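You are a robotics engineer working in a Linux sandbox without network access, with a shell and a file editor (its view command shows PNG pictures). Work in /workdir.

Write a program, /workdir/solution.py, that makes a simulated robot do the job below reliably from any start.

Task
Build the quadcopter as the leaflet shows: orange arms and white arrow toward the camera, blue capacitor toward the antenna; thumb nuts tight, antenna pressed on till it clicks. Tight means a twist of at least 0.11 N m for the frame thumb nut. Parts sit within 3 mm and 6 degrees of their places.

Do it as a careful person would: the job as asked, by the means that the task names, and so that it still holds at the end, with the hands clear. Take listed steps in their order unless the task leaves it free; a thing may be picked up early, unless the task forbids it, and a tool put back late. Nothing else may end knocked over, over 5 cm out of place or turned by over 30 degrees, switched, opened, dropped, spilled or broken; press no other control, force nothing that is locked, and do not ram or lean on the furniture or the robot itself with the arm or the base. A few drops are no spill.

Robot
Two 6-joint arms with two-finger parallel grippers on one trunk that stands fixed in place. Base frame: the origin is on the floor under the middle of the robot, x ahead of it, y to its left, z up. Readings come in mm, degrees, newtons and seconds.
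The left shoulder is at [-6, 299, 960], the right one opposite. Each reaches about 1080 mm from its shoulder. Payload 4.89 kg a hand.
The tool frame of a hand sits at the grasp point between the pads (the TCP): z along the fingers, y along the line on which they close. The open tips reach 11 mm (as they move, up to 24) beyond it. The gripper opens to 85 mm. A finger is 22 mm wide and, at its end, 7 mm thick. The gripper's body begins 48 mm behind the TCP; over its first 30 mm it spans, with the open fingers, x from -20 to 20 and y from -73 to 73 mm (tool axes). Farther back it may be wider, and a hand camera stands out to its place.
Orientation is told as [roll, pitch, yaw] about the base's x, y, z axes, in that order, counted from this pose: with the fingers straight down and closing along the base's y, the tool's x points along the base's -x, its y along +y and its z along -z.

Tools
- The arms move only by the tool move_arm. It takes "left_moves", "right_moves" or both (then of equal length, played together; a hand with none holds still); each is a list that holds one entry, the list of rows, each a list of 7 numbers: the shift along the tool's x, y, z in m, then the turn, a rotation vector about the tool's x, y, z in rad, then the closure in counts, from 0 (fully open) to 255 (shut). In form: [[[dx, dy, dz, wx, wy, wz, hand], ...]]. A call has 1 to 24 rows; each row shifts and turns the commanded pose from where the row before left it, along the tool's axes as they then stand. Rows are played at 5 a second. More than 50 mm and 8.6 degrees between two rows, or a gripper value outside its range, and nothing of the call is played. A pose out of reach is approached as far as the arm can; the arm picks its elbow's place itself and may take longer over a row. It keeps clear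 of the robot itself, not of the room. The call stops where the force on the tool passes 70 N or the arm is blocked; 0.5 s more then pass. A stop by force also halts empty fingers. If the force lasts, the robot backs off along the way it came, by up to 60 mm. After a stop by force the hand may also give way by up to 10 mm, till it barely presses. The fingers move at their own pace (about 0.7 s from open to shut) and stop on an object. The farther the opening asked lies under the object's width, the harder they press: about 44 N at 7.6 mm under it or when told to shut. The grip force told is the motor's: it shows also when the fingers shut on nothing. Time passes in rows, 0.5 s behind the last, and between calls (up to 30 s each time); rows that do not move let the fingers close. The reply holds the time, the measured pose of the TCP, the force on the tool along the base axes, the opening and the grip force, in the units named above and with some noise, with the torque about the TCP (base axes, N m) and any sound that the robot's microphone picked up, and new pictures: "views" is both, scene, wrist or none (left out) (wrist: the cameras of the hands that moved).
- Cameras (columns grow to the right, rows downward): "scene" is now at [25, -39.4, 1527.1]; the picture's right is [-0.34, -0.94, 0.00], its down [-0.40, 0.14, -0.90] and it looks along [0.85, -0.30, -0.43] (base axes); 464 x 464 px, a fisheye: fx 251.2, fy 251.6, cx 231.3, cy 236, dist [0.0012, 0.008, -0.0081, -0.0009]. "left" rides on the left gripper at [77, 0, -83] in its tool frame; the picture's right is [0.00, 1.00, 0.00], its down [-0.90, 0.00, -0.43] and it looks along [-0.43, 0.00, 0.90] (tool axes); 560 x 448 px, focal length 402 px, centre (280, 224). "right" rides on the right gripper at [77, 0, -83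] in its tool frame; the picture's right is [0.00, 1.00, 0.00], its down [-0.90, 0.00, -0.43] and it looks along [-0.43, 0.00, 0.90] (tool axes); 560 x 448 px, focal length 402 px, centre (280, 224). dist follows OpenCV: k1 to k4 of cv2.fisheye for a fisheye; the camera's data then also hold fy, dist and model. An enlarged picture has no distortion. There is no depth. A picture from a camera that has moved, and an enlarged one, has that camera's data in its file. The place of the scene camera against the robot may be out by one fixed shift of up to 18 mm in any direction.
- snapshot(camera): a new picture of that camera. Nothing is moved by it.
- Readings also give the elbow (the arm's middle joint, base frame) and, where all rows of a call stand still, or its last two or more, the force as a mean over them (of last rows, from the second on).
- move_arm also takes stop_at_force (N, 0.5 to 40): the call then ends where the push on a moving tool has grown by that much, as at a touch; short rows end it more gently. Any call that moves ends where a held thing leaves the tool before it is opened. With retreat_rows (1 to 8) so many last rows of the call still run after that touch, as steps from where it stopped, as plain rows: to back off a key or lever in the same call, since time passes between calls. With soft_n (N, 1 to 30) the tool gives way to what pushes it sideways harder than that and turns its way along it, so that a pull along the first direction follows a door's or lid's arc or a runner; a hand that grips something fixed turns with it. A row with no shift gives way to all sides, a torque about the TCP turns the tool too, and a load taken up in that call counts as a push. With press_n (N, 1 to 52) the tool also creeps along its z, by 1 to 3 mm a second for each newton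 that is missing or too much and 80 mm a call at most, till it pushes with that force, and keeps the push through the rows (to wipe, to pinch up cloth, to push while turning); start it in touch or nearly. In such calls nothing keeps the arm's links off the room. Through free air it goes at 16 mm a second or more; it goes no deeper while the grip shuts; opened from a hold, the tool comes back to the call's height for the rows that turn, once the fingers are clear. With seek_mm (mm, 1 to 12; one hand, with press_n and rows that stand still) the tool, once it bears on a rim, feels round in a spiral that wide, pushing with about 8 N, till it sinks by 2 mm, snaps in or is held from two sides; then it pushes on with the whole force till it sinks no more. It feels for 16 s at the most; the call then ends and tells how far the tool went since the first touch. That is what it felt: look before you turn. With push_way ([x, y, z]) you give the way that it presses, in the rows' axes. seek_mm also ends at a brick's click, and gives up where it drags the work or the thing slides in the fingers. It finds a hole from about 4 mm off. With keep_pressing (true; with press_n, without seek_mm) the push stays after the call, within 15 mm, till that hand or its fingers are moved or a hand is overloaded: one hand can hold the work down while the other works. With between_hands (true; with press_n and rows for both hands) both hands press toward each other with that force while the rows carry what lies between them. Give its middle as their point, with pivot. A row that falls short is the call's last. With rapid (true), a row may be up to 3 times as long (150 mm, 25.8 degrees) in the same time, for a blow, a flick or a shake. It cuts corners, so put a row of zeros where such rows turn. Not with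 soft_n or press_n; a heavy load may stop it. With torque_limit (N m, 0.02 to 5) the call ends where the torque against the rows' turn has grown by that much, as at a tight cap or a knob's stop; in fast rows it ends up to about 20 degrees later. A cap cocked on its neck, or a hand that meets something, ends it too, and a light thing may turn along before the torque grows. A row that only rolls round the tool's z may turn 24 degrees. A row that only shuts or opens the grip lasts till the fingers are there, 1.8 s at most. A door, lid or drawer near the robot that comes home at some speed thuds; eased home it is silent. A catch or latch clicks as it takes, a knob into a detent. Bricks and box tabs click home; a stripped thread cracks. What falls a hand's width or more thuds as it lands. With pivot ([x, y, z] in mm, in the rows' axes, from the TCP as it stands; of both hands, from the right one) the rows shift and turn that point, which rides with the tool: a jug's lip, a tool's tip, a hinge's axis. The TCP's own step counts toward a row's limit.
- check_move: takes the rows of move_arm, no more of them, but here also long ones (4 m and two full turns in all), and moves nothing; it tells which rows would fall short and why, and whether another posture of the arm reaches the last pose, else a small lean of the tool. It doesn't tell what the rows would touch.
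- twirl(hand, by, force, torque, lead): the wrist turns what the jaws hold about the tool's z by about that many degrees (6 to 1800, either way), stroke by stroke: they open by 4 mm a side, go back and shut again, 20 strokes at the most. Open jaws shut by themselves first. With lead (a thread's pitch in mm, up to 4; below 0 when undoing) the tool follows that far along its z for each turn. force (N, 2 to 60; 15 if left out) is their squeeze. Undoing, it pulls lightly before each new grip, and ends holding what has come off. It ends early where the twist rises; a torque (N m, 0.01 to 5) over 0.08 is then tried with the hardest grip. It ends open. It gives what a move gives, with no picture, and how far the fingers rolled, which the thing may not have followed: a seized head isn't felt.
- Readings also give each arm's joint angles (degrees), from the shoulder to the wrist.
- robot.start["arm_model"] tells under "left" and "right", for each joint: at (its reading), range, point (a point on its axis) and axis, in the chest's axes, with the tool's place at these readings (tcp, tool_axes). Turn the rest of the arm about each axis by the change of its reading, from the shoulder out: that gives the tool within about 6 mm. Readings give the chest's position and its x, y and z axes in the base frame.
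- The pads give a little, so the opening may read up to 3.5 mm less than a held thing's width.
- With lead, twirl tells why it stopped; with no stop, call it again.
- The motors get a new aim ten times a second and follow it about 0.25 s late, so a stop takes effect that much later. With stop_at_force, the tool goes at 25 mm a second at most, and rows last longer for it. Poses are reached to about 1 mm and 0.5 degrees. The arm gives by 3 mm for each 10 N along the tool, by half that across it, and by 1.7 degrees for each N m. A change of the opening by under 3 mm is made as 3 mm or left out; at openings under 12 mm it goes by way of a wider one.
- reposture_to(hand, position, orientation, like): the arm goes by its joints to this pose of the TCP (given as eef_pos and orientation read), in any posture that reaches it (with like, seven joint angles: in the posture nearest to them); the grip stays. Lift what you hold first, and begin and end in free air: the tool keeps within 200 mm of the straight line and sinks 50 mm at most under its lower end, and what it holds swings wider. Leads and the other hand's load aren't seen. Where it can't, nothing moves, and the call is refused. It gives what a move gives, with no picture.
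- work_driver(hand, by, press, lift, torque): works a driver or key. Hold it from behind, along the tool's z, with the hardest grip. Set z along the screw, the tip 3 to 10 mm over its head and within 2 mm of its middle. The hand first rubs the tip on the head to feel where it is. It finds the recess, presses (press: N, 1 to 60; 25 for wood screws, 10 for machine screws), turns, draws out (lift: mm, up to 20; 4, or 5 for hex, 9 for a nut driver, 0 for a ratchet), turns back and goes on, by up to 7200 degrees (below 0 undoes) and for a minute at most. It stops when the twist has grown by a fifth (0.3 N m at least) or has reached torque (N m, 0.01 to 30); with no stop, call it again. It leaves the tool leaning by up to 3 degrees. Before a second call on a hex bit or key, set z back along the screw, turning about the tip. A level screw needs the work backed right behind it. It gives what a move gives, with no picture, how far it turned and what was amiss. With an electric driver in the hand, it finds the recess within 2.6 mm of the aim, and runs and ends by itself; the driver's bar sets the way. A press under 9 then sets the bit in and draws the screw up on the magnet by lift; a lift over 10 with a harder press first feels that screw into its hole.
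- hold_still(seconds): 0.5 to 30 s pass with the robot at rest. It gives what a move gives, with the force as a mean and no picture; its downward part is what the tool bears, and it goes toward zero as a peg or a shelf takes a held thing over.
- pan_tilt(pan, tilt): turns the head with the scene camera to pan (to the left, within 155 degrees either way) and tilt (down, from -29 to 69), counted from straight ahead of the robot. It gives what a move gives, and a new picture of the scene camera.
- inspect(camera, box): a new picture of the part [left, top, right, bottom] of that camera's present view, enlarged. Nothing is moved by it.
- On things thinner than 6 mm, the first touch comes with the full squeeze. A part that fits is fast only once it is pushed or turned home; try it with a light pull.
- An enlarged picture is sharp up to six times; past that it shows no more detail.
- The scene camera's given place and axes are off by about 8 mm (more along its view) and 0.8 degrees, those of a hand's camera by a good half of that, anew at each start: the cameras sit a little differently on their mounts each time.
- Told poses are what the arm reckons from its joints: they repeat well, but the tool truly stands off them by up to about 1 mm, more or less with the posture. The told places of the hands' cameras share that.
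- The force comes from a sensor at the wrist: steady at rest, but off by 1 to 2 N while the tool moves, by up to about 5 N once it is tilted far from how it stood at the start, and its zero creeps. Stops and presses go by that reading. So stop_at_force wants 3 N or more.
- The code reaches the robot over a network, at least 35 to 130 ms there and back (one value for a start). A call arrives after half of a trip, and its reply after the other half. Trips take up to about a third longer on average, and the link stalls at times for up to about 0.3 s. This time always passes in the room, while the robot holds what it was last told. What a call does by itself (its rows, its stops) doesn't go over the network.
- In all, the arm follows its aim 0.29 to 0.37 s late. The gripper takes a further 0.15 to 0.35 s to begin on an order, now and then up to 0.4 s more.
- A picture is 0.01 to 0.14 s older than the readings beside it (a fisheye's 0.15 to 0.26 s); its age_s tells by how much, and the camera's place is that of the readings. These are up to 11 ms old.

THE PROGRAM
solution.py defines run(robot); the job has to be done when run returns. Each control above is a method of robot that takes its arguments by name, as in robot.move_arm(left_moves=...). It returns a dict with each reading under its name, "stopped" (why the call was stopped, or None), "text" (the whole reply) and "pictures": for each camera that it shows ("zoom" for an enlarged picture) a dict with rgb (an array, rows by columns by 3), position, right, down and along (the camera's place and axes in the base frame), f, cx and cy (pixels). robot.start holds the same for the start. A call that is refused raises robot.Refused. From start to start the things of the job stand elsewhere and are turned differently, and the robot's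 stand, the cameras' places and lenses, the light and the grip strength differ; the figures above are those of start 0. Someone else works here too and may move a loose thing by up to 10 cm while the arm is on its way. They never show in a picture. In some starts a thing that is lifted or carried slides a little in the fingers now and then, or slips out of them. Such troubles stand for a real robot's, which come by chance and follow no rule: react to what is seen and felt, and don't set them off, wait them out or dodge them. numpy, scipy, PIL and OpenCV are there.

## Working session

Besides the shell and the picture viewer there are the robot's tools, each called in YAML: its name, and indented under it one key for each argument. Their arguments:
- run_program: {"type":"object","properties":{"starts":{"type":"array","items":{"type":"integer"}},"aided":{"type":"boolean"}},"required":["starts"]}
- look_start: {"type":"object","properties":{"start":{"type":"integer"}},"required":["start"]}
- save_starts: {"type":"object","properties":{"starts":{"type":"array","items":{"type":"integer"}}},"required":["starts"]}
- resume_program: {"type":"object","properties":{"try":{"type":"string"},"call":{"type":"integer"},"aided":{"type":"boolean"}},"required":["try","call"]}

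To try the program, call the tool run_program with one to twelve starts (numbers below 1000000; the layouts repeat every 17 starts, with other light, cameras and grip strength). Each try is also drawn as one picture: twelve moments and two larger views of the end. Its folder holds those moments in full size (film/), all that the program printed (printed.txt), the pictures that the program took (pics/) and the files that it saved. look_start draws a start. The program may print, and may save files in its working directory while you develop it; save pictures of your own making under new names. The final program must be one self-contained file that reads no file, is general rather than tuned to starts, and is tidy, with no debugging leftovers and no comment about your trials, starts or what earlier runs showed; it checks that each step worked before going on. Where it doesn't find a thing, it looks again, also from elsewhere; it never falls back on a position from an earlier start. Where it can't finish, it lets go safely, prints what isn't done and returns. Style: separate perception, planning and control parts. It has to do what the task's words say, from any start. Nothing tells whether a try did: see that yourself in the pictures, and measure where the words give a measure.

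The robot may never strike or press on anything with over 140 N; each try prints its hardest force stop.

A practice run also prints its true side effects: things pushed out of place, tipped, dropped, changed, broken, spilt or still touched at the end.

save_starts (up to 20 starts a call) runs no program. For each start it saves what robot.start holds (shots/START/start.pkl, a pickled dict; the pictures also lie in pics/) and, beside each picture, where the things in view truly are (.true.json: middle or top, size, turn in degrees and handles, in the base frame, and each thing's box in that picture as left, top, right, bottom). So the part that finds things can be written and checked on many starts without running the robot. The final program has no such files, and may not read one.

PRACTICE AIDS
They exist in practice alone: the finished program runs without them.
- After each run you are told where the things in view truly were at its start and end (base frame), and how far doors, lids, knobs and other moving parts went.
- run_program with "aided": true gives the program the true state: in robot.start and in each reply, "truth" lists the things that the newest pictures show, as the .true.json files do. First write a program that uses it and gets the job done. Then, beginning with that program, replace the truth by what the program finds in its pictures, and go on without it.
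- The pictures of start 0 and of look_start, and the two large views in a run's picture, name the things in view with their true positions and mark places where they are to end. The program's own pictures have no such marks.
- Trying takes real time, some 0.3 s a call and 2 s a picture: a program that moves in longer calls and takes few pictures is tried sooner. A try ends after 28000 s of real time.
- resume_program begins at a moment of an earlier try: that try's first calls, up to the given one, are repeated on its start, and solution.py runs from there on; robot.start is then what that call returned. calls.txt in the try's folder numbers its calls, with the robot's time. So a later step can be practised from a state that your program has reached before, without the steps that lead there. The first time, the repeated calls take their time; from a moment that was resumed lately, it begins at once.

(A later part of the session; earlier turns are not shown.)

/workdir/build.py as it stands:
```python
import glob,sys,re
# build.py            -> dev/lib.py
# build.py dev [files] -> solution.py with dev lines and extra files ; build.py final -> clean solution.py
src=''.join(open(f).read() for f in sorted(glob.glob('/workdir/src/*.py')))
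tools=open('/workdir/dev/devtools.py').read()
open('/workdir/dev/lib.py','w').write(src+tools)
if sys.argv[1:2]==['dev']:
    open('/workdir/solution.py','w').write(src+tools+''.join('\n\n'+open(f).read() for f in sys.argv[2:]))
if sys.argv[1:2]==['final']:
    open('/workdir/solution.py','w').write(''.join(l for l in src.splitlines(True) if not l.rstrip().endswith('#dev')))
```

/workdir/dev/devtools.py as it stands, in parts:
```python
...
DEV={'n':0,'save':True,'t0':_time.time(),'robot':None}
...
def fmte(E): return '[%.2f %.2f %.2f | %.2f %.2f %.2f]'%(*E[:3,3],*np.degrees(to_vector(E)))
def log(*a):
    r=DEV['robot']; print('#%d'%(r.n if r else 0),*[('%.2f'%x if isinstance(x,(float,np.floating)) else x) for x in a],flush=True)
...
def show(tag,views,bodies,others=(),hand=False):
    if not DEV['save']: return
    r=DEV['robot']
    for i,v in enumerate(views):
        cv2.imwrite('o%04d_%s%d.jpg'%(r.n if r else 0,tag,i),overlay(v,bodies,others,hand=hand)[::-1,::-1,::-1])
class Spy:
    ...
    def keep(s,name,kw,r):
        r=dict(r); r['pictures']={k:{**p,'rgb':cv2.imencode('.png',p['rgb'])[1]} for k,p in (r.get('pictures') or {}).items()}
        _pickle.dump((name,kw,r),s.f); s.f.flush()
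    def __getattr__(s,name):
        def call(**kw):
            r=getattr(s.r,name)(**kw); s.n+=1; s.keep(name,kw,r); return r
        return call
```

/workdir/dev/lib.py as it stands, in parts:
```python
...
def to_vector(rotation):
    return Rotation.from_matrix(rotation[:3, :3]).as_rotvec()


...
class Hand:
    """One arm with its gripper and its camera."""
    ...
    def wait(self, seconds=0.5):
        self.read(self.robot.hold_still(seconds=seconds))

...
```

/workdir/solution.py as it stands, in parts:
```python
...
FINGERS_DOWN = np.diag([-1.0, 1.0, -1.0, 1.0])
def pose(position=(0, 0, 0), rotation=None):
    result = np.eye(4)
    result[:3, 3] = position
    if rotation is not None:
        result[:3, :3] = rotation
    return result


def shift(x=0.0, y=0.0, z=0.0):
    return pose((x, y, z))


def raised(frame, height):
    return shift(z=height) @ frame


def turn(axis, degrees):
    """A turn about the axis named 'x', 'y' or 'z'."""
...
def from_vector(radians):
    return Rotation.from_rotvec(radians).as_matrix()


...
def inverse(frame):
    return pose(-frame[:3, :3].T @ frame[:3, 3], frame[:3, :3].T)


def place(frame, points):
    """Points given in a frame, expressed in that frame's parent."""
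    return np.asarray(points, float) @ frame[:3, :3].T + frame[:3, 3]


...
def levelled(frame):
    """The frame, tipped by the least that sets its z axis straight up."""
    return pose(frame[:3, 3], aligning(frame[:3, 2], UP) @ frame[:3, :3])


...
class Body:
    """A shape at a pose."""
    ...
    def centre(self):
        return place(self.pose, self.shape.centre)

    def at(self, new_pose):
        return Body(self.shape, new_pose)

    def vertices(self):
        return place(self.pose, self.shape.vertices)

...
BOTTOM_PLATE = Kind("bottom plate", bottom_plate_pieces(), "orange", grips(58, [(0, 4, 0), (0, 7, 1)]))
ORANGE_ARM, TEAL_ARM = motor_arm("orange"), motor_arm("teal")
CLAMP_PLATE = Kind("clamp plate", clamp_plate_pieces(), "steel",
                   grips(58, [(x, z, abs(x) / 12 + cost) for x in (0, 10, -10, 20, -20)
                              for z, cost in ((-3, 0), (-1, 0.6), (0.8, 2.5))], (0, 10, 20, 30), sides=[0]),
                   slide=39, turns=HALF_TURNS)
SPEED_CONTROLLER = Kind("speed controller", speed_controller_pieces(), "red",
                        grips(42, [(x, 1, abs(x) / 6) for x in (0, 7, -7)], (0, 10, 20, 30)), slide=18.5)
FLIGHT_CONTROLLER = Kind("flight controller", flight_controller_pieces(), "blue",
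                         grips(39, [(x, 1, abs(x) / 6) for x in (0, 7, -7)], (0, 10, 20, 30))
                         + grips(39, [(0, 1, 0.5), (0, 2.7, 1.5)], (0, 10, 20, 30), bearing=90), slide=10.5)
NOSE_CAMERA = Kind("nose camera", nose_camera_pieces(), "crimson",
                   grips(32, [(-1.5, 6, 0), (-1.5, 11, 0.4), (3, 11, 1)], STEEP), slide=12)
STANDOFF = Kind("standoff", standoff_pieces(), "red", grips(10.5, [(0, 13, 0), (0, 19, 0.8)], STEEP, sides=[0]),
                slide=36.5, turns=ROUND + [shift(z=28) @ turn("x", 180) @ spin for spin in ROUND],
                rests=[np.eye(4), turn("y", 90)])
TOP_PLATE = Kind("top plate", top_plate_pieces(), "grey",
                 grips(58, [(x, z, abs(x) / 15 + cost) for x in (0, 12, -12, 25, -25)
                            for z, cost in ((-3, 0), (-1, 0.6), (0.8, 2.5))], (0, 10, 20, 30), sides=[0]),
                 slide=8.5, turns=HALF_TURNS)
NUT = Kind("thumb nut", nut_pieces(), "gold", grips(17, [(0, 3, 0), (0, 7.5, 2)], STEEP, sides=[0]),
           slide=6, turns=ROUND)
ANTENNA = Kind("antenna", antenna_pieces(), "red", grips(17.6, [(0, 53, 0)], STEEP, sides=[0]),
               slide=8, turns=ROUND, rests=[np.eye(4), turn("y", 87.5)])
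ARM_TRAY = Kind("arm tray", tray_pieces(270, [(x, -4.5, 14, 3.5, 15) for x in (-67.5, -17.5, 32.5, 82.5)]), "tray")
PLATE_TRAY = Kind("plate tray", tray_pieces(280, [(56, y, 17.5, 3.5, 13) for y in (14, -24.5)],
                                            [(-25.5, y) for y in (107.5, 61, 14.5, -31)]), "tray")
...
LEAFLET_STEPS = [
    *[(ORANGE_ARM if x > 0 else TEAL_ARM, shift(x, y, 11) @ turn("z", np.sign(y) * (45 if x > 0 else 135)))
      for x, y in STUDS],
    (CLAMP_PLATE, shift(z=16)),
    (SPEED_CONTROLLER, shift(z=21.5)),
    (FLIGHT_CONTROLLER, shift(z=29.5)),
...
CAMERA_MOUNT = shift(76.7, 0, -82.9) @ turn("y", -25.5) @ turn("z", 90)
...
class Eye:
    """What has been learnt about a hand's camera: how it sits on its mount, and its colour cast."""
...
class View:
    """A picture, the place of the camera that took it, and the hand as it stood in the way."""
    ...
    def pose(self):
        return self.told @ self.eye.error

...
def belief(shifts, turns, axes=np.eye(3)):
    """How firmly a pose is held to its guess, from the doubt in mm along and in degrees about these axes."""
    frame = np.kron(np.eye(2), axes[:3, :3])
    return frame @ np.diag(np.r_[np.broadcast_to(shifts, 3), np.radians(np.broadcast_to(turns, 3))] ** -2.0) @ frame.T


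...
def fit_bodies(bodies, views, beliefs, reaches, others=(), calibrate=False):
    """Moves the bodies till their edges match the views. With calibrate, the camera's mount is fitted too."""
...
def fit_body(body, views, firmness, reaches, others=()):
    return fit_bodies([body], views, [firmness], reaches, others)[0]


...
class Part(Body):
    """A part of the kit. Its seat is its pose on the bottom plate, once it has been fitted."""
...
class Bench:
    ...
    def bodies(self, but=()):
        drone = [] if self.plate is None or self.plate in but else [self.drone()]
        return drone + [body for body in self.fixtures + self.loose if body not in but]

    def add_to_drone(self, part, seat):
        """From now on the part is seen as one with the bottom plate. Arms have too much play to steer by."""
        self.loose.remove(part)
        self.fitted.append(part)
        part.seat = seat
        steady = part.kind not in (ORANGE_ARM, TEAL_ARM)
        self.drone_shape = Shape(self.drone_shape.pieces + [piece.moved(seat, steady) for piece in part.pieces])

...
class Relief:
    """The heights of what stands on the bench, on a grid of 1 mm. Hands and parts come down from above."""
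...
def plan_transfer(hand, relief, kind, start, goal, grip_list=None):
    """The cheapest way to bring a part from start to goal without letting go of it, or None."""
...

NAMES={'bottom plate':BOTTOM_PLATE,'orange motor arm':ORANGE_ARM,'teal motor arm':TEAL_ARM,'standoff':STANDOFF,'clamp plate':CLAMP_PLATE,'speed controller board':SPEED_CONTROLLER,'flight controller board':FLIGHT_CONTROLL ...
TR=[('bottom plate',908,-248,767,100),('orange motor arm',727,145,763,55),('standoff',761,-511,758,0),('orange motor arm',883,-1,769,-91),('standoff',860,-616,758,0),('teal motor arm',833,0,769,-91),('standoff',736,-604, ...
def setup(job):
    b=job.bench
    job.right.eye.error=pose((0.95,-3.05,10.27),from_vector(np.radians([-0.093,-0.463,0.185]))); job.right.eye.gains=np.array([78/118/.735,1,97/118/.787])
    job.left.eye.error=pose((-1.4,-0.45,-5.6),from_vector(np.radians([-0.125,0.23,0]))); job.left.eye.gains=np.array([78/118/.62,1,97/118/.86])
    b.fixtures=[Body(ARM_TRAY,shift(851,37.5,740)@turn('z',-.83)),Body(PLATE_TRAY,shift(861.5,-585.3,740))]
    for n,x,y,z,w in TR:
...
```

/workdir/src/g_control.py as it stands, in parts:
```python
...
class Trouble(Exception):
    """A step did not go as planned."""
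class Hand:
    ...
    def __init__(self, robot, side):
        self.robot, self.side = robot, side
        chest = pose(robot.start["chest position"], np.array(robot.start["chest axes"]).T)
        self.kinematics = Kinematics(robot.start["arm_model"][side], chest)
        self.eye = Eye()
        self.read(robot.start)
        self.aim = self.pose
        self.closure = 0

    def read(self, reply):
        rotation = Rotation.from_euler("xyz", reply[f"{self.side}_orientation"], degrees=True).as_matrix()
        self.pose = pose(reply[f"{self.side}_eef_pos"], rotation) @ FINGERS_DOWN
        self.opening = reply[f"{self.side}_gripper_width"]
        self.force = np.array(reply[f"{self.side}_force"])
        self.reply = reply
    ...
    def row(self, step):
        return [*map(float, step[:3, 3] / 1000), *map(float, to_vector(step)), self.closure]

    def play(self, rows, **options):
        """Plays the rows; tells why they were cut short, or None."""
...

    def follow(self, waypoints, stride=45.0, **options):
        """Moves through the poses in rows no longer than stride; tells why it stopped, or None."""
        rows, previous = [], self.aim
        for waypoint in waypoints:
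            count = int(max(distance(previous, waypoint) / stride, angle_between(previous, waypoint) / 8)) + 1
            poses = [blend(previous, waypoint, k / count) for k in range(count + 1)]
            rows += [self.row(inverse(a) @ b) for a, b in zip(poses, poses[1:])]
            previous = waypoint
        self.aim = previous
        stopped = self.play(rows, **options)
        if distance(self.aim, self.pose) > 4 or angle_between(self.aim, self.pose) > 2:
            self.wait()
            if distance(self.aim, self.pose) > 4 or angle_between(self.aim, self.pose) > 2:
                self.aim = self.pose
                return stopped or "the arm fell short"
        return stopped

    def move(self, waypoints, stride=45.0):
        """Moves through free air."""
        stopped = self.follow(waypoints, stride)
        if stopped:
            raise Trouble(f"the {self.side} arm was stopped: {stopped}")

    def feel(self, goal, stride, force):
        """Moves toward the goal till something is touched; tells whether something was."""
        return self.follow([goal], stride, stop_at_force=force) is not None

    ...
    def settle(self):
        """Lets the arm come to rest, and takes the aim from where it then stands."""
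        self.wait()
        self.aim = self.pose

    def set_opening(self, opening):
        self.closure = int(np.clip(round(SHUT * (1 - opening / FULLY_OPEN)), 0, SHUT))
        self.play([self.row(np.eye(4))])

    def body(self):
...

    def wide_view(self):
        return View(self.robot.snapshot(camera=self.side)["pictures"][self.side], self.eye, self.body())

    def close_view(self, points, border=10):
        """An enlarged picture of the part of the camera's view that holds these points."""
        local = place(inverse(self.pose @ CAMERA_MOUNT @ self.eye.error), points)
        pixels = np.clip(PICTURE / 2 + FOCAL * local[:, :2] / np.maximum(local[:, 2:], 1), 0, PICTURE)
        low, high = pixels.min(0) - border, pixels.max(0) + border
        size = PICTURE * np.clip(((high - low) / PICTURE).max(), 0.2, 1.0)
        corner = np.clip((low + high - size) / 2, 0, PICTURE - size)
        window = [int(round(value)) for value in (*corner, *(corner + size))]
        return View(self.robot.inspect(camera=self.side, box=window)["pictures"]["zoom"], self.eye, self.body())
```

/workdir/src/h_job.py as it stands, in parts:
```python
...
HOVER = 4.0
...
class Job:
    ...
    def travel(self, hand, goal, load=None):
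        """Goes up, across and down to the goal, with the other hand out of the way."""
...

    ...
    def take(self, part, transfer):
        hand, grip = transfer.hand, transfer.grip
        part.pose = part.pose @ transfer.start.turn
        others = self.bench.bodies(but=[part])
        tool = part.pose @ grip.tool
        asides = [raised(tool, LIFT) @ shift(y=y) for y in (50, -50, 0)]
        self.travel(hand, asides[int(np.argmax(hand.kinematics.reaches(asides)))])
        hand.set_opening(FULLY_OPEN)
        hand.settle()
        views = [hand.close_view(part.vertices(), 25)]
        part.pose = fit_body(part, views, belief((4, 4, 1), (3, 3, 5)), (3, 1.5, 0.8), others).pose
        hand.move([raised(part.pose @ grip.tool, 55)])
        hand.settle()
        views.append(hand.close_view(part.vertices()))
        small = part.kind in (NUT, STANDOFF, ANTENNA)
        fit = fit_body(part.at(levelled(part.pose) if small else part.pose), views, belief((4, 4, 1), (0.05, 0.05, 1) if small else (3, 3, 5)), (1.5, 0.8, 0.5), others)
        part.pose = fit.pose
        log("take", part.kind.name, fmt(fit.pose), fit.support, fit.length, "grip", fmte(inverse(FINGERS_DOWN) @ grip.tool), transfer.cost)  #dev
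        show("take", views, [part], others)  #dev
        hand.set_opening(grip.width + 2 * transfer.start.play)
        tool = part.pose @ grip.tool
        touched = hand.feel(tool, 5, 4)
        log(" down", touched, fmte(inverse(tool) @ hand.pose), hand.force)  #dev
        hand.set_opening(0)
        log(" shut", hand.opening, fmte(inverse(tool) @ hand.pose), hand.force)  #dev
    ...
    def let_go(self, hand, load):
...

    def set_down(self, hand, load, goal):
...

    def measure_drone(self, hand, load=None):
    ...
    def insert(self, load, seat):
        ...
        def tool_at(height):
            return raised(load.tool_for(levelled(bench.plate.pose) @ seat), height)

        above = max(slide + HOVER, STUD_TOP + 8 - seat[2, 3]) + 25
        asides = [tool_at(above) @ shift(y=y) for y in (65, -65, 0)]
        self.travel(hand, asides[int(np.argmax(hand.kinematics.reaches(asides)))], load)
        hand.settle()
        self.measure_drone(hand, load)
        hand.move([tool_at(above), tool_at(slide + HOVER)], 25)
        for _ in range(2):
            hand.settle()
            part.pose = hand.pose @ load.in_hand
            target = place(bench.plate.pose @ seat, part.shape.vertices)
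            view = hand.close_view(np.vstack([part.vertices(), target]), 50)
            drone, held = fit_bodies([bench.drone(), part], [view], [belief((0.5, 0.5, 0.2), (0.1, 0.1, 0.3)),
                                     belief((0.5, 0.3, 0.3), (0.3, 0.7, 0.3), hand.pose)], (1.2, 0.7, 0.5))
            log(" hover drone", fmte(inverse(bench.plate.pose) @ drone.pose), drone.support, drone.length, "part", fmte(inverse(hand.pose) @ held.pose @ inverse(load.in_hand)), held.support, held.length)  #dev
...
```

View /workdir/pics/a.png

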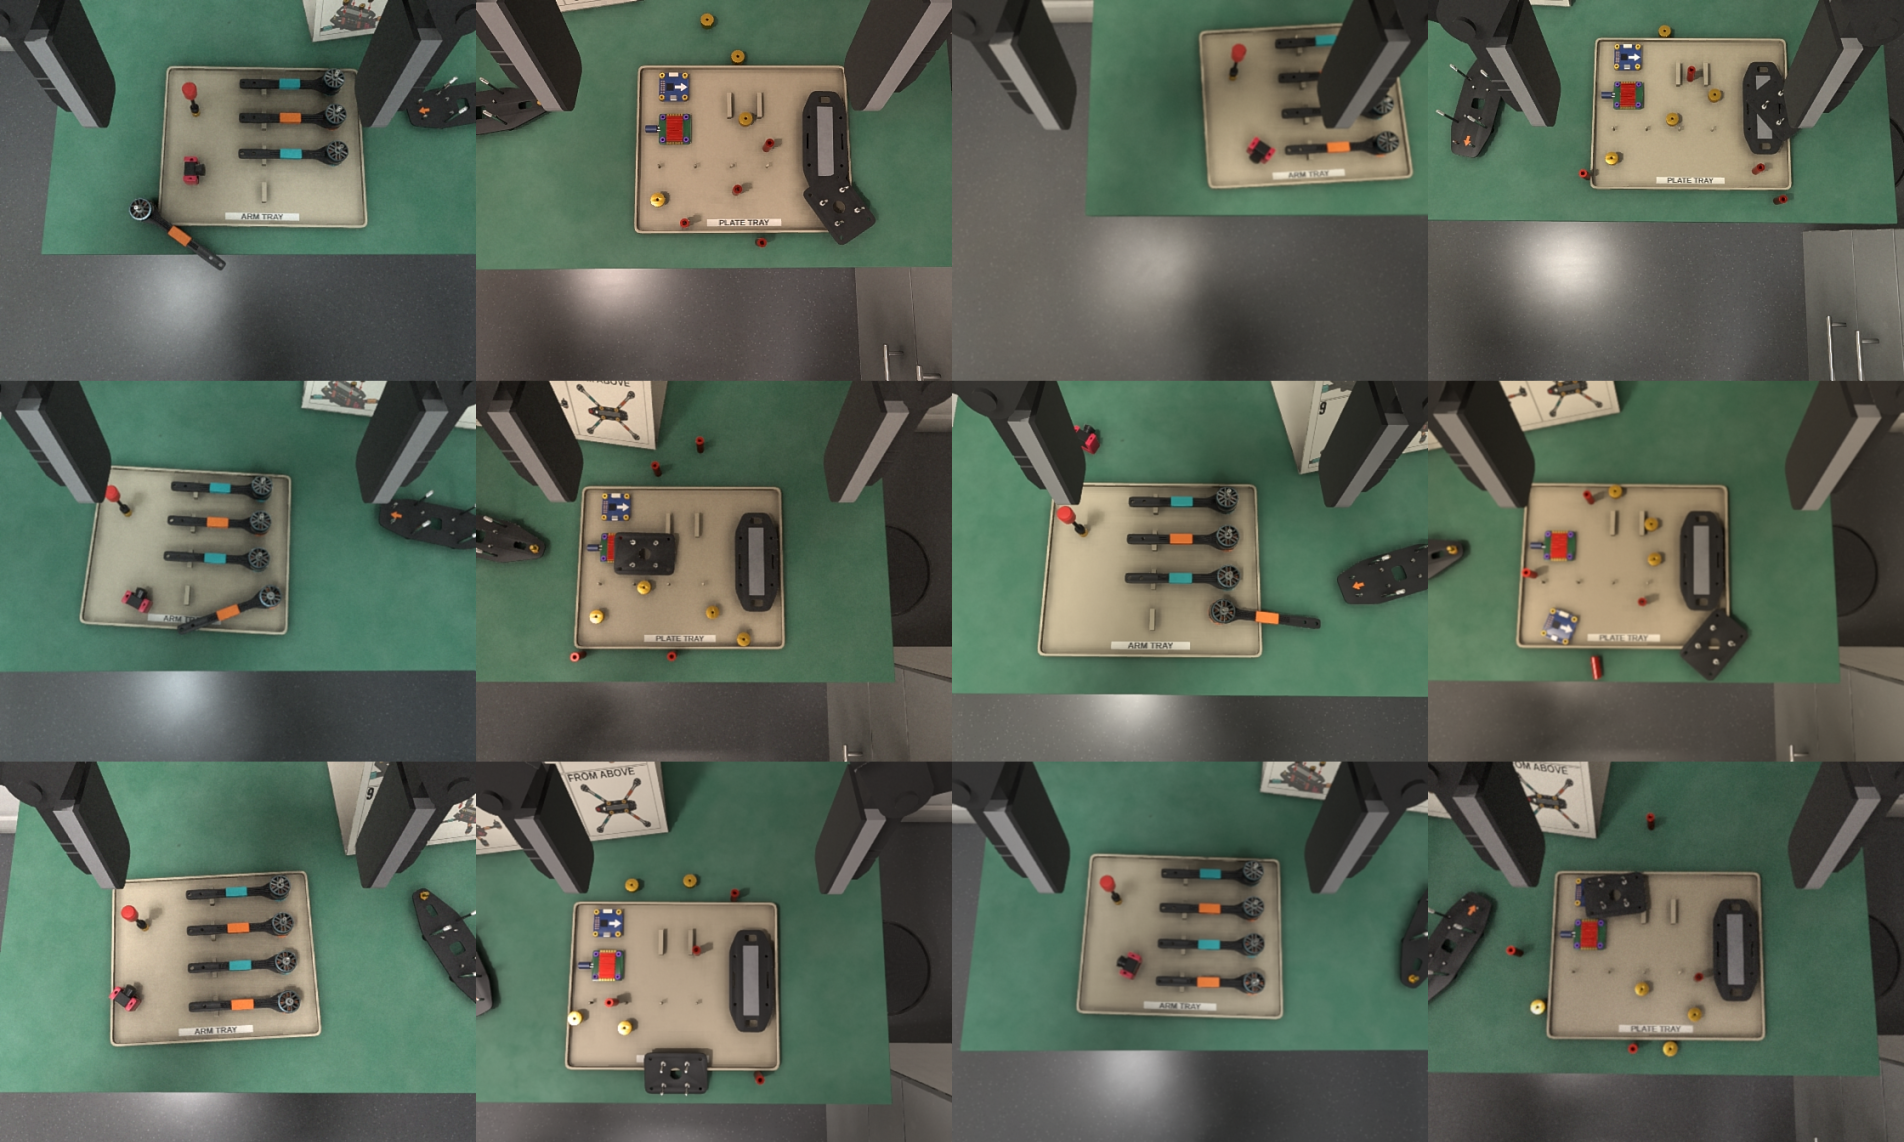

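```bash
cd /workdir && python3 - <<'E'
import re
p='src/g_control.py'; s=open(p).read()
s=s.replace('''        self.eye = Eye()
        self.read(robot.start)
        self.aim = self.pose
        self.closure = 0

    def read(self, reply):
        rotation = Rotation.from_euler("xyz", reply[f"{self.side}_orientation"], degrees=True).as_matrix()
        self.pose = pose(reply[f"{self.side}_eef_pos"], rotation) @ FINGERS_DOWN
''','''        self.eye = Eye()
        self.offset = np.zeros(3)   # of the tool as the camera's data tell it, from the tool's own reading
        self.read(robot.start)
        self.aim = self.pose
        self.closure = 0

    def read(self, reply):
        rotation = Rotation.from_euler("xyz", reply[f"{self.side}_orientation"], degrees=True).as_matrix()
        self.pose = pose(self.offset + reply[f"{self.side}_eef_pos"], rotation) @ FINGERS_DOWN
''')
s=s.replace('''    def follow(self, waypoints, stride=45.0, **options):''','''    def follow(self, waypoints, stride=45.0, pause=0, **options):''')
s=s.replace('''        stopped = self.play(rows, **options)
        if distance''','''        stopped = self.play(rows + [self.row(np.eye(4))] * pause, **options)
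        if distance''')
s=s.replace('''        """Moves through free air."""
        stopped = self.follow(waypoints, stride)
        if stopped:
            raise Trouble(f"the {self.side} arm was stopped: {stopped}")
''','''        """Moves through free air and comes to rest. The next move starts from where the tool then stands."""
        stopped = self.follow(waypoints, stride, pause=3)
        if stopped:
            raise Trouble(f"the {self.side} arm was stopped: {stopped}")
        self.aim = self.pose
''')
s=s.replace('''    def wide_view(self):
        return View(self.robot.snapshot(camera=self.side)["pictures"][self.side], self.eye, self.body())
''','''    def view_from(self, picture):
        """Makes a view of the picture, and brings the tool's pose in line with the camera's told place."""
        view = View(picture, self.eye, None)
        gap = view.told[:3, 3] - (self.pose @ CAMERA_MOUNT)[:3, 3]
        self.offset, self.pose, self.aim = self.offset + gap, shift(*gap) @ self.pose, shift(*gap) @ self.aim
        view.hand = self.body()
        return view

    def wide_view(self):
        return self.view_from(self.robot.snapshot(camera=self.side)["pictures"][self.side])
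''')
s=s.replace('''        return View(self.robot.inspect(camera=self.side, box=window)["pictures"]["zoom"], self.eye, self.body())''','''        return self.view_from(self.robot.inspect(camera=self.side, box=window)["pictures"]["zoom"])''')
open(p,'w').write(s)

p='src/h_job.py'; s=open(p).read()
s=s.replace("        hand.settle()\n","").replace("            hand.settle()\n","")
s=s.replace('''        views = [hand.close_view(part.vertices(), 25)]
        part.pose = fit_body(part, views, belief((4, 4, 1), (3, 3, 5)), (3, 1.5, 0.8), others).pose
''','''        views = [hand.close_view(part.vertices(), 60)]
        reseed(part)  #dev
        part.pose = part.pose @ transfer.start.turn
        small = part.kind in (NUT, STANDOFF, ANTENNA)
        tilts = (3, 3) if part.kind is CLAMP_PLATE else (0.1, 3) if part.kind in (ORANGE_ARM, TEAL_ARM) else (0.1, 0.1)
        firmness = belief((4, 4, 1), (*tilts, 1 if small else 5), part.pose)
        part.pose = fit_body(part, views, firmness, (3, 1.5, 0.8), others).pose
''')
s=s.replace('''        small = part.kind in (NUT, STANDOFF, ANTENNA)
        fit = fit_body(part.at(levelled(part.pose) if small else part.pose), views, belief((4, 4, 1), (0.05, 0.05, 1) if small else (3, 3, 5)), (1.5, 0.8, 0.5), others)
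''','''        fit = fit_body(part, views, firmness, (1.5, 0.8, 0.5), others)
''')
s=s[:s.index("        hand.move([tool_at(above), tool_at(slide + HOVER)], 25)")]+'''        hand.move([tool_at(above), tool_at(slide + 8)], 25)
        for height in (5, 2.5):
            hand.move([tool_at(slide + height)])
            target = place(bench.plate.pose @ seat, part.shape.vertices)
            view = hand.close_view(np.vstack([part.at(hand.pose @ load.in_hand).vertices(), target]), 50)
            part.pose = hand.pose @ load.in_hand
            drone, held = fit_bodies([bench.drone(), part], [view], [belief((0.5, 0.5, 0.2), (0.1, 0.1, 0.3)),
                                     belief((0.5, 0.3, 0.3), (0.3, 0.7, 0.3), hand.pose)], (1.2, 0.7, 0.5))
            log(" hover drone", fmte(inverse(bench.plate.pose) @ drone.pose), drone.support, drone.length, "part", fmte(inverse(hand.pose) @ held.pose @ inverse(load.in_hand)), held.support, held.length)  #dev
            bench.plate.pose, load.in_hand = drone.pose, inverse(hand.pose) @ held.pose
            log("   miss", fmte(inverse(raised(bench.plate.pose @ seat, slide + height)) @ held.pose), hand.offset.round(2))  #dev
            show("hover", [view], [bench.drone(), part.at(held.pose)])  #dev
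        hand.move([tool_at(slide + 1.2)])
        log("   miss", fmte(inverse(raised(bench.plate.pose @ seat, slide + 1.2)) @ hand.pose @ load.in_hand))  #dev
        for height, stride in ((slide - 3, 1), (2.5, 3), (-2.5, 1)):
            touched = hand.feel(tool_at(height), stride, 5)
            log(" feel", height, touched, "at", hand.pose[2, 3] - tool_at(0)[2, 3], fmte(inverse(bench.plate.pose @ seat) @ hand.pose @ load.in_hand), hand.force)  #dev
            if touched:
                break
        return hand.pose[2, 3] - tool_at(0)[2, 3]
'''
open(p,'w').write(s)

p='dev/devtools.py'; s=open(p).read()
s=s.replace("s.n+=1; s.keep(name,kw,r); return r","s.n+=1; s.keep(name,kw,r); s.truth=r.get('truth') or s.truth; return r")
s+='''NAMES={'bottom plate':BOTTOM_PLATE,'orange motor arm':ORANGE_ARM,'teal motor arm':TEAL_ARM,'standoff':STANDOFF,'clamp plate':CLAMP_PLATE,'speed controller board':SPEED_CONTROLLER,'flight controller board':FLIGHT_CONTROLLER,'nose camera':NOSE_CAMERA,'top plate':TOP_PLATE,'frame thumb nut':NUT,'tail antenna':ANTENNA}
def reseed(part):
    c=[t for t in DEV['robot'].truth if NAMES.get(t['name']) is part.kind]
    t=min(c,key=lambda t:np.linalg.norm(np.array(t['centre'])-part.centre)); k=part.kind
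    log('  truth',t['centre'],t['yaw'],t['tilt'],'was',part.centre.round(1))
    part.pose=shift(*t['centre'])@turn('z',0 if len(k.turns)>2 else t['yaw'])@turn('y',-t['tilt'] if 'arm' in k.name else 0)@shift(*-k.centre)
'''
open(p,'w').write(s)
E
cat > dev/x1.py <<'E'
TR=[('bottom plate',908,-248,767,100),('orange motor arm',727,145,763,55),('standoff',761,-511,758,0),('orange motor arm',883,-1,769,-91),('standoff',860,-616,758,0),('teal motor arm',833,0,769,-91),('standoff',736,-604,754,0),('teal motor arm',933,-2,769,-91),('standoff',802,-575,758,0),('clamp plate',781,-703,770,-147),('speed controller board',885,-487,749,-90),('nose camera',811,126,757,-91),('top plate',866,-691,755,-2),('frame thumb nut',791,-475,750,0),('frame thumb nut',897,-588,750,0),('tail antenna',897,129,780,0),('flight controller board',943,-493,748,-90),('frame thumb nut',1038,-538,746,0),('frame thumb nut',985,-580,746,0)]
def setup(job):
    b=job.bench
    job.right.eye.error=pose((0.95,-3.05,10.27),from_vector(np.radians([-0.093,-0.463,0.185]))); job.right.eye.gains=np.array([78/118/.735,1,97/118/.787])
    job.left.eye.error=pose((-1.4,-0.45,-5.6),from_vector(np.radians([-0.125,0.23,0]))); job.left.eye.gains=np.array([78/118/.62,1,97/118/.86])
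    b.fixtures=[Body(ARM_TRAY,shift(851,37.5,740)@turn('z',-.83)),Body(PLATE_TRAY,shift(861.5,-585.3,740))]
    for n,x,y,z,w in TR:
        k=NAMES[n]; p=Part(k,shift(x,y,z)@turn('z',w)@shift(*-k.centre))
        if k is BOTTOM_PLATE: b.plate=p
        else: b.loose.append(p)
KN={k.name:k for k in NAMES.values()}
def dump(job,step):
    b=job.bench
    _pickle.dump(dict(loose=[(q.kind.name,q.pose) for q in b.loose],fitted=[(q.kind.name,q.seat) for q in b.fitted],plate=b.plate.pose,call=DEV['robot'].n,closure=[job.left.closure,job.right.closure]),open('state%02d.pkl'%step,'wb'))
def restore(job,f):
    d=_pickle.load(open(f,'rb')); b=job.bench; b.plate.pose=d['plate']; b.loose=[Part(KN[n],T) for n,T in d['loose']]
    for n,S in d['fitted']:
        p=Part(KN[n],S); b.loose.append(p); b.add_to_drone(p,S)
    job.left.closure,job.right.closure=d['closure']
def sync(job,hand):
    for t in DEV['robot'].truth:
        k=NAMES.get(t['name'])
        if k in (ORANGE_ARM,TEAL_ARM) and t['centre'][1]>-90:
            c=[p for p in job.bench.loose if p.kind is k]
            if c: reseed(min(c,key=lambda p:np.linalg.norm(p.centre-t['centre'])))
def run(robot):
    robot=Spy(robot); job=Job(robot); setup(job); b=job.bench; R=job.right
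    goal=shift(845,-270,740)@turn('z',90)
    t=plan_transfer(R,Relief(b.bodies([b.plate])),BOTTOM_PLATE,b.plate.pose,goal)
    job.set_down(R,job.take(b.plate,t),t.goal)
    R.move([raised(R.aim,70)]); R.set_opening(85); job.measure_drone(R)
    for step,(kind,seat) in enumerate(LEAFLET_STEPS[:14]):
        dump(job,step); log('=== step',step,kind.name)
        if step==2:
            job.travel(job.left,shift(850,0,1000)@FINGERS_DOWN); job.left.wide_view(); sync(job,job.left)
        plans=[(plan_transfer(R,Relief(b.bodies([p])),kind,p.pose,b.plate.pose@seat),p) for p in b.loose if p.kind is kind]
        ok=[x for x in plans if x[0] and x[0].cost<(4 if 'arm' in kind.name else 99)]
        if not ok:
            p=plans[0][1]; rel=Relief(b.bodies([p]))
            g=shift(783 if step<2 else 830,50,755)@turn('z',-91) if 'arm' in kind.name else shift(785,-50,744)@turn('z',-90)
            t=plan_transfer(job.left,rel,kind,p.pose,g); job.set_down(job.left,job.take(p,t),t.goal)
            ok=[(plan_transfer(R,rel,kind,p.pose,b.plate.pose@seat),p)]
        t,p=min(ok,key=lambda x:x[0].cost)
        seat=inverse(b.plate.pose)@t.goal
        load=job.take(p,t); h=job.insert(load,seat)
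        if kind is NUT: _pickle.dump((load.in_hand,seat,b.plate.pose),open('nut.pkl','wb')); return
        if h>2.5: log('FAILED'); return
        job.let_go(R,load); b.add_to_drone(p,seat)
E
sed -n '/def insert/,$p' src/h_job.py | head -20; python3 build.py dev dev/x1.py && python3 -c "import ast;ast.parse(open('/workdir/solution.py').read())"
```

```text
    def insert(self, load, seat):
        hand, bench, part = self.right, self.bench, load.part
        slide = part.kind.slide

        def tool_at(height):
            return raised(load.tool_for(levelled(bench.plate.pose) @ seat), height)

        above = max(slide + HOVER, STUD_TOP + 8 - seat[2, 3]) + 25
        asides = [tool_at(above) @ shift(y=y) for y in (65, -65, 0)]
        self.travel(hand, asides[int(np.argmax(hand.kinematics.reaches(asides)))], load)
        self.measure_drone(hand, load)
        hand.move([tool_at(above), tool_at(slide + 8)], 25)
        for height in (5, 2.5):
            hand.move([tool_at(slide + height)])
            target = place(bench.plate.pose @ seat, part.shape.vertices)
            view = hand.close_view(np.vstack([part.at(hand.pose @ load.in_hand).vertices(), target]), 50)
            part.pose = hand.pose @ load.in_hand
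            drone, held = fit_bodies([bench.drone(), part], [view], [belief((0.5, 0.5, 0.2), (0.1, 0.1, 0.3)),
                                     belief((0.5, 0.3, 0.3), (0.3, 0.7, 0.3), hand.pose)], (1.2, 0.7, 0.5))
            log(" hover drone", fmte(inverse(bench.plate.pose) @ drone.pose), drone.support, drone.length, "part", fmte(inverse(hand.pose) @ held.pose @ inverse(load.in_hand)), held.support, held.length)  #dev
```

run_program:
  starts: [0]
  aided: true

```text
start 0: the program crashed; ended at 125 s after 70 calls; force stops 0; side effects: none; picture: runs/009_start0/film.png
truly, at the start (base frame, mm): bottom plate middle [908.0, -248.0, 767.0], turned 100.0 degrees; orange motor arm middle [727.0, 145.0, 763.0], turned 55.0 degrees; standoff middle [761.0, -511.0, 758.0], turned 23.0 degrees; orange motor arm middle [883.0, -1.0, 769.0], turned -91.0 degrees; standoff middle [860.0, -616.0, 758.0], turned 143.0 degrees; teal motor arm middle [833.0, 0.0, 769.0], turned -91.0 degrees; standoff middle [736.0, -604.0, 754.0], turned 167.0 degrees; teal motor arm middle [933.0, -2.0, 769.0], turned -91.0 degrees; standoff middle [802.0, -575.0, 758.0], turned 1.0 degrees; clamp plate middle [781.0, -703.0, 770.0], turned -147.0 degrees; speed controller board middle [885.0, -487.0, 749.0], turned -90.0 degrees; nose camera middle [811.0, 126.0, 757.0], turned -91.0 degrees; top plate middle [866.0, -691.0, 755.0], turned -2.0 degrees; frame thumb nut middle [791.0, -475.0, 750.0], turned -90.0 degrees; frame thumb nut middle [897.0, -588.0, 750.0], turned 162.0 degrees; tail antenna middle [897.0, 129.0, 780.0], turned -91.0 degrees
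truly, at the end (base frame, mm): bottom plate middle [845.0, -278.0, 767.0], turned 90.0 degrees; orange motor arm middle [901.0, -203.0, 765.0], turned 45.0 degrees; standoff middle [761.0, -511.0, 758.0], turned 23.0 degrees; orange motor arm middle [790.0, -203.0, 765.0], turned 135.0 degrees; teal motor arm middle [833.0, 0.0, 769.0], turned -91.0 degrees; teal motor arm middle [933.0, -2.0, 769.0], turned -91.0 degrees; clamp plate middle [781.0, -703.0, 770.0], turned -147.0 degrees; speed controller board middle [885.0, -487.0, 749.0], turned -90.0 degrees; nose camera middle [811.0, 126.0, 757.0], turned -91.0 degrees; top plate middle [866.0, -691.0, 755.0], turned -2.0 degrees; tail antenna middle [897.0, 129.0, 780.0], turned -91.0 degrees; arm tray middle [851.0, 37.0, 747.0], turned -91.0 degrees; quadcopter leaflet middle [1135.0, -231.0, 873.0], turned -81.0 degrees
38    miss [-0.10 -0.05 0.33 | -0.09 -0.31 0.11] [0.61 0.02 0.03]
#39    miss [-0.09 -0.05 -0.47 | -0.09 -0.31 0.11]
#40  feel 41 False at 41.24 [0.12 0.14 41.61 | -0.28 0.19 -0.34] [ 0.6 -0.2 -0.4]
#41  feel 2.50 False at 2.54 [-0.65 -0.19 2.91 | -0.28 0.19 -0.34] [ 0.3 -0.5  0.5]
#42  feel -2.50 False at -1.96 [-0.68 -0.55 -1.69 | -0.28 0.09 -0.34] [1.  0.3 0.6]
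#44 === step 1 orange motor arm
#47   truth [727.0, 145.0, 763.0] 55.00 3 was [727. 145. 763.]
#49 take orange motor arm (700.07 104.87 748.11 y54.91 l0.68) 0.54 380.41 grip [-24.00 0.00 -25.39 | 0.00 0.00 0.00] 3.05
#51  down False [-0.58 0.11 -0.60 | 0.15 -0.22 -0.29] [0.2 0.2 0.1]
#52  shut 12.80 [-0.58 0.11 -0.60 | 0.15 -0.22 -0.29] [0.3 0.2 0.1]
#54  held 12.80 [0.50 -0.04 1.09 | 0.25 0.16 -0.07] 0.89 189.61 [ 0.8  0.7 -0.9]
#56  drone (845.68 -270.15 740.29 y89.78 l0.11) [0.15 -0.19 -0.19 | 0.04 -0.02 -0.23] 0.92 375.44
#59  hover drone [-0.16 0.12 -0.02 | -0.01 0.02 0.04] 0.58 223.08 part [0.09 0.19 0.16 | 0.12 -0.15 -0.14] 0.91 151.12
#59    miss [0.41 0.67 -0.43 | 0.02 -0.08 0.30] [ 0.02 -0.15 -0.2 ]
#61  hover drone [0.40 -0.12 0.07 | -0.02 -0.00 -0.03] 0.56 211.42 part [-0.16 0.06 0.06 | 0.11 -0.18 0.05] 0.94 155.49
#61    miss [-0.04 -0.50 -0.23 | -0.08 -0.14 -0.22] [0.39 0.07 0.07]
#62    miss [0.03 -0.57 -0.13 | -0.08 -0.14 -0.22]
#63  feel 41 False at 41.73 [0.53 0.42 41.77 | -0.08 -0.14 0.28] [-0.1  0.2 -0.1]
#64  feel 2.50 False at 2.73 [0.09 0.56 2.77 | -0.08 -0.14 0.28] [ 0.6  0.3 -0.8]
#65  feel -2.50 False at -0.57 [0.05 0.42 -0.49 | -0.08 -0.04 0.28] [0.6 0.5 2.8]
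#67 === step 2 teal motor arm
Traceback (most recent call last):
  File "solution.py", line 1314, in run
    job.travel(job.left,shift(850,0,1000)@FINGERS_DOWN); job.left.wide_view(); sync(job,job.left)
    ~~~~~~~~~~^^^^^^^^^^^^^^^^^^^^^^^^^^^^^^^^^^^^^^^^^
  File "solution.py", line 1128, in travel
    self.cross(hand, goal, load)
    ~~~~~~~~~~^^^^^^^^^^^^^^^^^^
  File "solution.py", line 1136, in cross
    hand.move([start, *hand.kinematics.route(start, end), goal])
    ~~~~~~~~~^^^^^^^^^^^^^^^^^^^^^^^^^^^^^^^^^^^^^^^^^^^^^^^^^^^
  File "solution.py", line 1052, in move
    raise Trouble(f"the {self.side} arm was stopped: {stopped}")
<run_path>.Trouble: the left arm was stopped: the arm fell short
```

```bash
cd /workdir && sed -i 's/shift(850,0,1000)@FINGERS_DOWN/shift(800,80,920)@FINGERS_DOWN/' dev/x1.py && cp runs/009_start0/state02.pkl /workdir/state.pkl && python3 - <<'E'
p='/workdir/dev/x1.py'; s=open(p).read()
s=s.replace('''    goal=shift(845,-270,740)@turn('z',90)
    t=plan_transfer(R,Relief(b.bodies([b.plate])),BOTTOM_PLATE,b.plate.pose,goal)
    job.set_down(R,job.take(b.plate,t),t.goal)
    R.move([raised(R.aim,70)]); R.set_opening(85); job.measure_drone(R)
    for step,(kind,seat) in enumerate(LEAFLET_STEPS[:14]):
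''','''    restore(job,None)
    for step,(kind,seat) in enumerate(LEAFLET_STEPS[:14]):
        if step<len(b.fitted): continue
''').replace("_pickle.load(open(f,'rb'))","_pickle.loads(STATE)")
open(p,'w').write(s)
E
cat > dev/st.py <<'E'
import sys,pickle,glob
f=glob.glob('/workdir/runs/%s*/state%s.pkl'%(sys.argv[1],sys.argv[2]))[0]
b=open(f,'rb').read(); open('/workdir/dev/state_in.py','w').write('STATE=%r\n'%b); print(f,pickle.loads(b)['call'])
E
rm state.pkl; python3 dev/st.py 009 02; sed -i 's/(-2.5, 1)/(-4, 1)/' src/h_job.py; python3 build.py dev dev/state_in.py dev/x1.py; tail -8 runs/009_start0/calls.txt
```

```text
/workdir/runs/009_start0/state02.pkl 67
63 106.6 s move_arm
64 109.9 s move_arm
65 111.7 s move_arm
66 113.0 s move_arm
67 115.0 s move_arm
68 119.3 s move_arm
69 123.6 s move_arm
70 124.7 s hold_still
```

resume_program:
  try: "009_start0"
  call: 67
  aided: true

```text
start 0: the program crashed; ended at 167 s after 27 calls; force stops 0; side effects: none; picture: runs/010_start0/film.png
truly, at the start (base frame, mm): bottom plate middle [908.0, -248.0, 767.0], turned 100.0 degrees; orange motor arm middle [727.0, 145.0, 763.0], turned 55.0 degrees; standoff middle [761.0, -511.0, 758.0], turned 23.0 degrees; orange motor arm middle [883.0, -1.0, 769.0], turned -91.0 degrees; standoff middle [860.0, -616.0, 758.0], turned 143.0 degrees; teal motor arm middle [833.0, 0.0, 769.0], turned -91.0 degrees; standoff middle [736.0, -604.0, 754.0], turned 167.0 degrees; teal motor arm middle [933.0, -2.0, 769.0], turned -91.0 degrees; standoff middle [802.0, -575.0, 758.0], turned 1.0 degrees; clamp plate middle [781.0, -703.0, 770.0], turned -147.0 degrees; speed controller board middle [885.0, -487.0, 749.0], turned -90.0 degrees; nose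 camera middle [811.0, 126.0, 757.0], turned -91.0 degrees; top plate middle [866.0, -691.0, 755.0], turned -2.0 degrees; frame thumb nut middle [791.0, -475.0, 750.0], turned -90.0 degrees; frame thumb nut middle [897.0, -588.0, 750.0], turned 162.0 degrees; tail antenna middle [897.0, 129.0, 780.0], turned -91.0 degrees
truly, at the end (base frame, mm): bottom plate middle [845.0, -278.0, 767.0], turned 90.0 degrees; orange motor arm middle [901.0, -203.0, 765.0], turned 45.0 degrees; orange motor arm middle [790.0, -203.0, 765.0], turned 135.0 degrees; teal motor arm middle [901.0, -337.0, 765.0], turned -45.0 degrees; teal motor arm middle [933.0, -2.0, 769.0], turned -91.0 degrees; speed controller board middle [885.0, -487.0, 749.0], turned -90.0 degrees; nose camera middle [811.0, 126.0, 757.0], turned -91.0 degrees; tail antenna middle [897.0, 129.0, 780.0], turned -91.0 degrees; quadcopter leaflet middle [1135.0, -231.0, 873.0], turned -81.0 degrees; plate tray middle [861.0, -585.0, 748.0], turned -90.0 degrees; arm tray middle [851.0, 37.0, 747.0], turned -91.0 degrees
#0 === step 2 teal motor arm
#3   truth [833.0, 0.0, 769.0] -91.00 0 was [833.   0. 769.]
#3   truth [933.0, -2.0, 769.0] -91.00 0 was [933.  -2. 769.]
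#7   truth [833.0, 0.0, 769.0] -91.00 0 was [833.   0. 769.]
#9 take teal motor arm (834.54 49.41 754.64 y-91.00 l0.05) 0.70 510.83 grip [-49.00 0.00 -21.58 | 0.00 0.00 0.00] 0.37
#11  down False [-0.43 0.86 0.54 | 0.14 0.08 -0.00] [ 0.5  0.6 -0.3]
#12  shut 12.80 [-0.43 0.76 0.44 | 0.14 0.08 -0.00] [0.2 0.4 0. ]
#14  held 12.50 [-0.24 0.07 0.45 | 0.14 0.63 0.29] 0.93 187.30 [ 0.6  0.  -1.7]
#16  drone (845.68 -269.64 740.23 y89.98 l0.08) [0.28 0.00 -0.11 | 0.06 -0.06 0.19] 0.54 176.49
#19  hover drone [-0.26 -0.25 0.07 | 0.04 -0.06 -0.17] 0.57 205.72 part [-0.12 -0.12 0.22 | -0.02 0.08 -0.07] 0.92 127.99
#19    miss [-0.19 -0.88 -0.22 | -0.15 0.25 0.48] [0.42 0.23 0.04]
#21  hover drone [-0.20 0.08 0.03 | 0.00 -0.01 0.01] 0.56 202.43 part [-0.05 0.17 0.02 | -0.01 -0.09 -0.06] 0.91 130.57
#21    miss [0.08 -0.20 -0.40 | 0.05 -0.35 -0.18] [0.36 0.36 0.22]
#22    miss [-0.56 0.86 0.50 | 0.05 -0.35 -0.18]
#23  feel 41 False at 40.81 [0.05 0.32 41.03 | -0.15 0.15 -0.18] [ 1.1  0.6 -0.2]
#24  feel 2.50 False at 1.41 [0.09 0.22 1.63 | -0.15 0.15 -0.18] [ 0.8  0.6 -0.3]
#25  feel -4 True at -1.59 [0.23 0.46 -1.03 | -0.05 0.55 -0.08] [ 0.3  0.  -0.1]
#27 === step 3 teal motor arm
Traceback (most recent call last):
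  File "solution.py", line 1321, in run
    t=plan_transfer(job.left,rel,kind,p.pose,g); job.set_down(job.left,job.take(p,t),t.goal)
                                                                       ~~~~~~~~^^^^^
  File "solution.py", line 1139, in take
    hand, grip = transfer.hand, transfer.grip
                 ^^^^^^^^^^^^^
AttributeError: 'NoneType' object has no attribute 'hand'
```

```bash
cd /workdir && cat > dev/x2.py <<'E'
def run(robot):
    robot=Spy(robot); R=Hand(robot,'right')
    def go(T,stride=45,n=5,**kw):
        R.follow([T],stride,**kw); out=[fmte(inverse(FINGERS_DOWN)@inverse(T@inverse(FINGERS_DOWN))@R.pose@inverse(FINGERS_DOWN)) if 0 else str((R.pose[:3,3]-T[:3,3]).round(1))]
        for i in range(n):
            R.wait(0.6); out.append(str((R.pose[:3,3]-T[:3,3]).round(1)))
        log(T[:3,3].round(1),' '.join(out),np.degrees(to_vector(R.pose@inverse(T))).round(1))
    B=shift(800,-330,900)@turn('z',40)@FINGERS_DOWN
    go(B)
    for d in [(0,0,-20),(0,0,-23),(0,0,-25.5),(0.5,0,-26.5),(0.5,0.7,-27.5),(0,0.7,-28.5),(0,0,-29.5),(0,0,-30.5),(0,0,-35),(1,0,-35),(2,0,-35),(1,0,-35),(1,1,-35),(1,2,-35),(1,1,-35)]:
        go(shift(*d)@B,n=4)
    for z in (-40,-45,-50): go(shift(1,1,z)@B,1,n=2,stop_at_force=5)
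E
python3 build.py dev dev/x2.py
```

```text
(no output)
```

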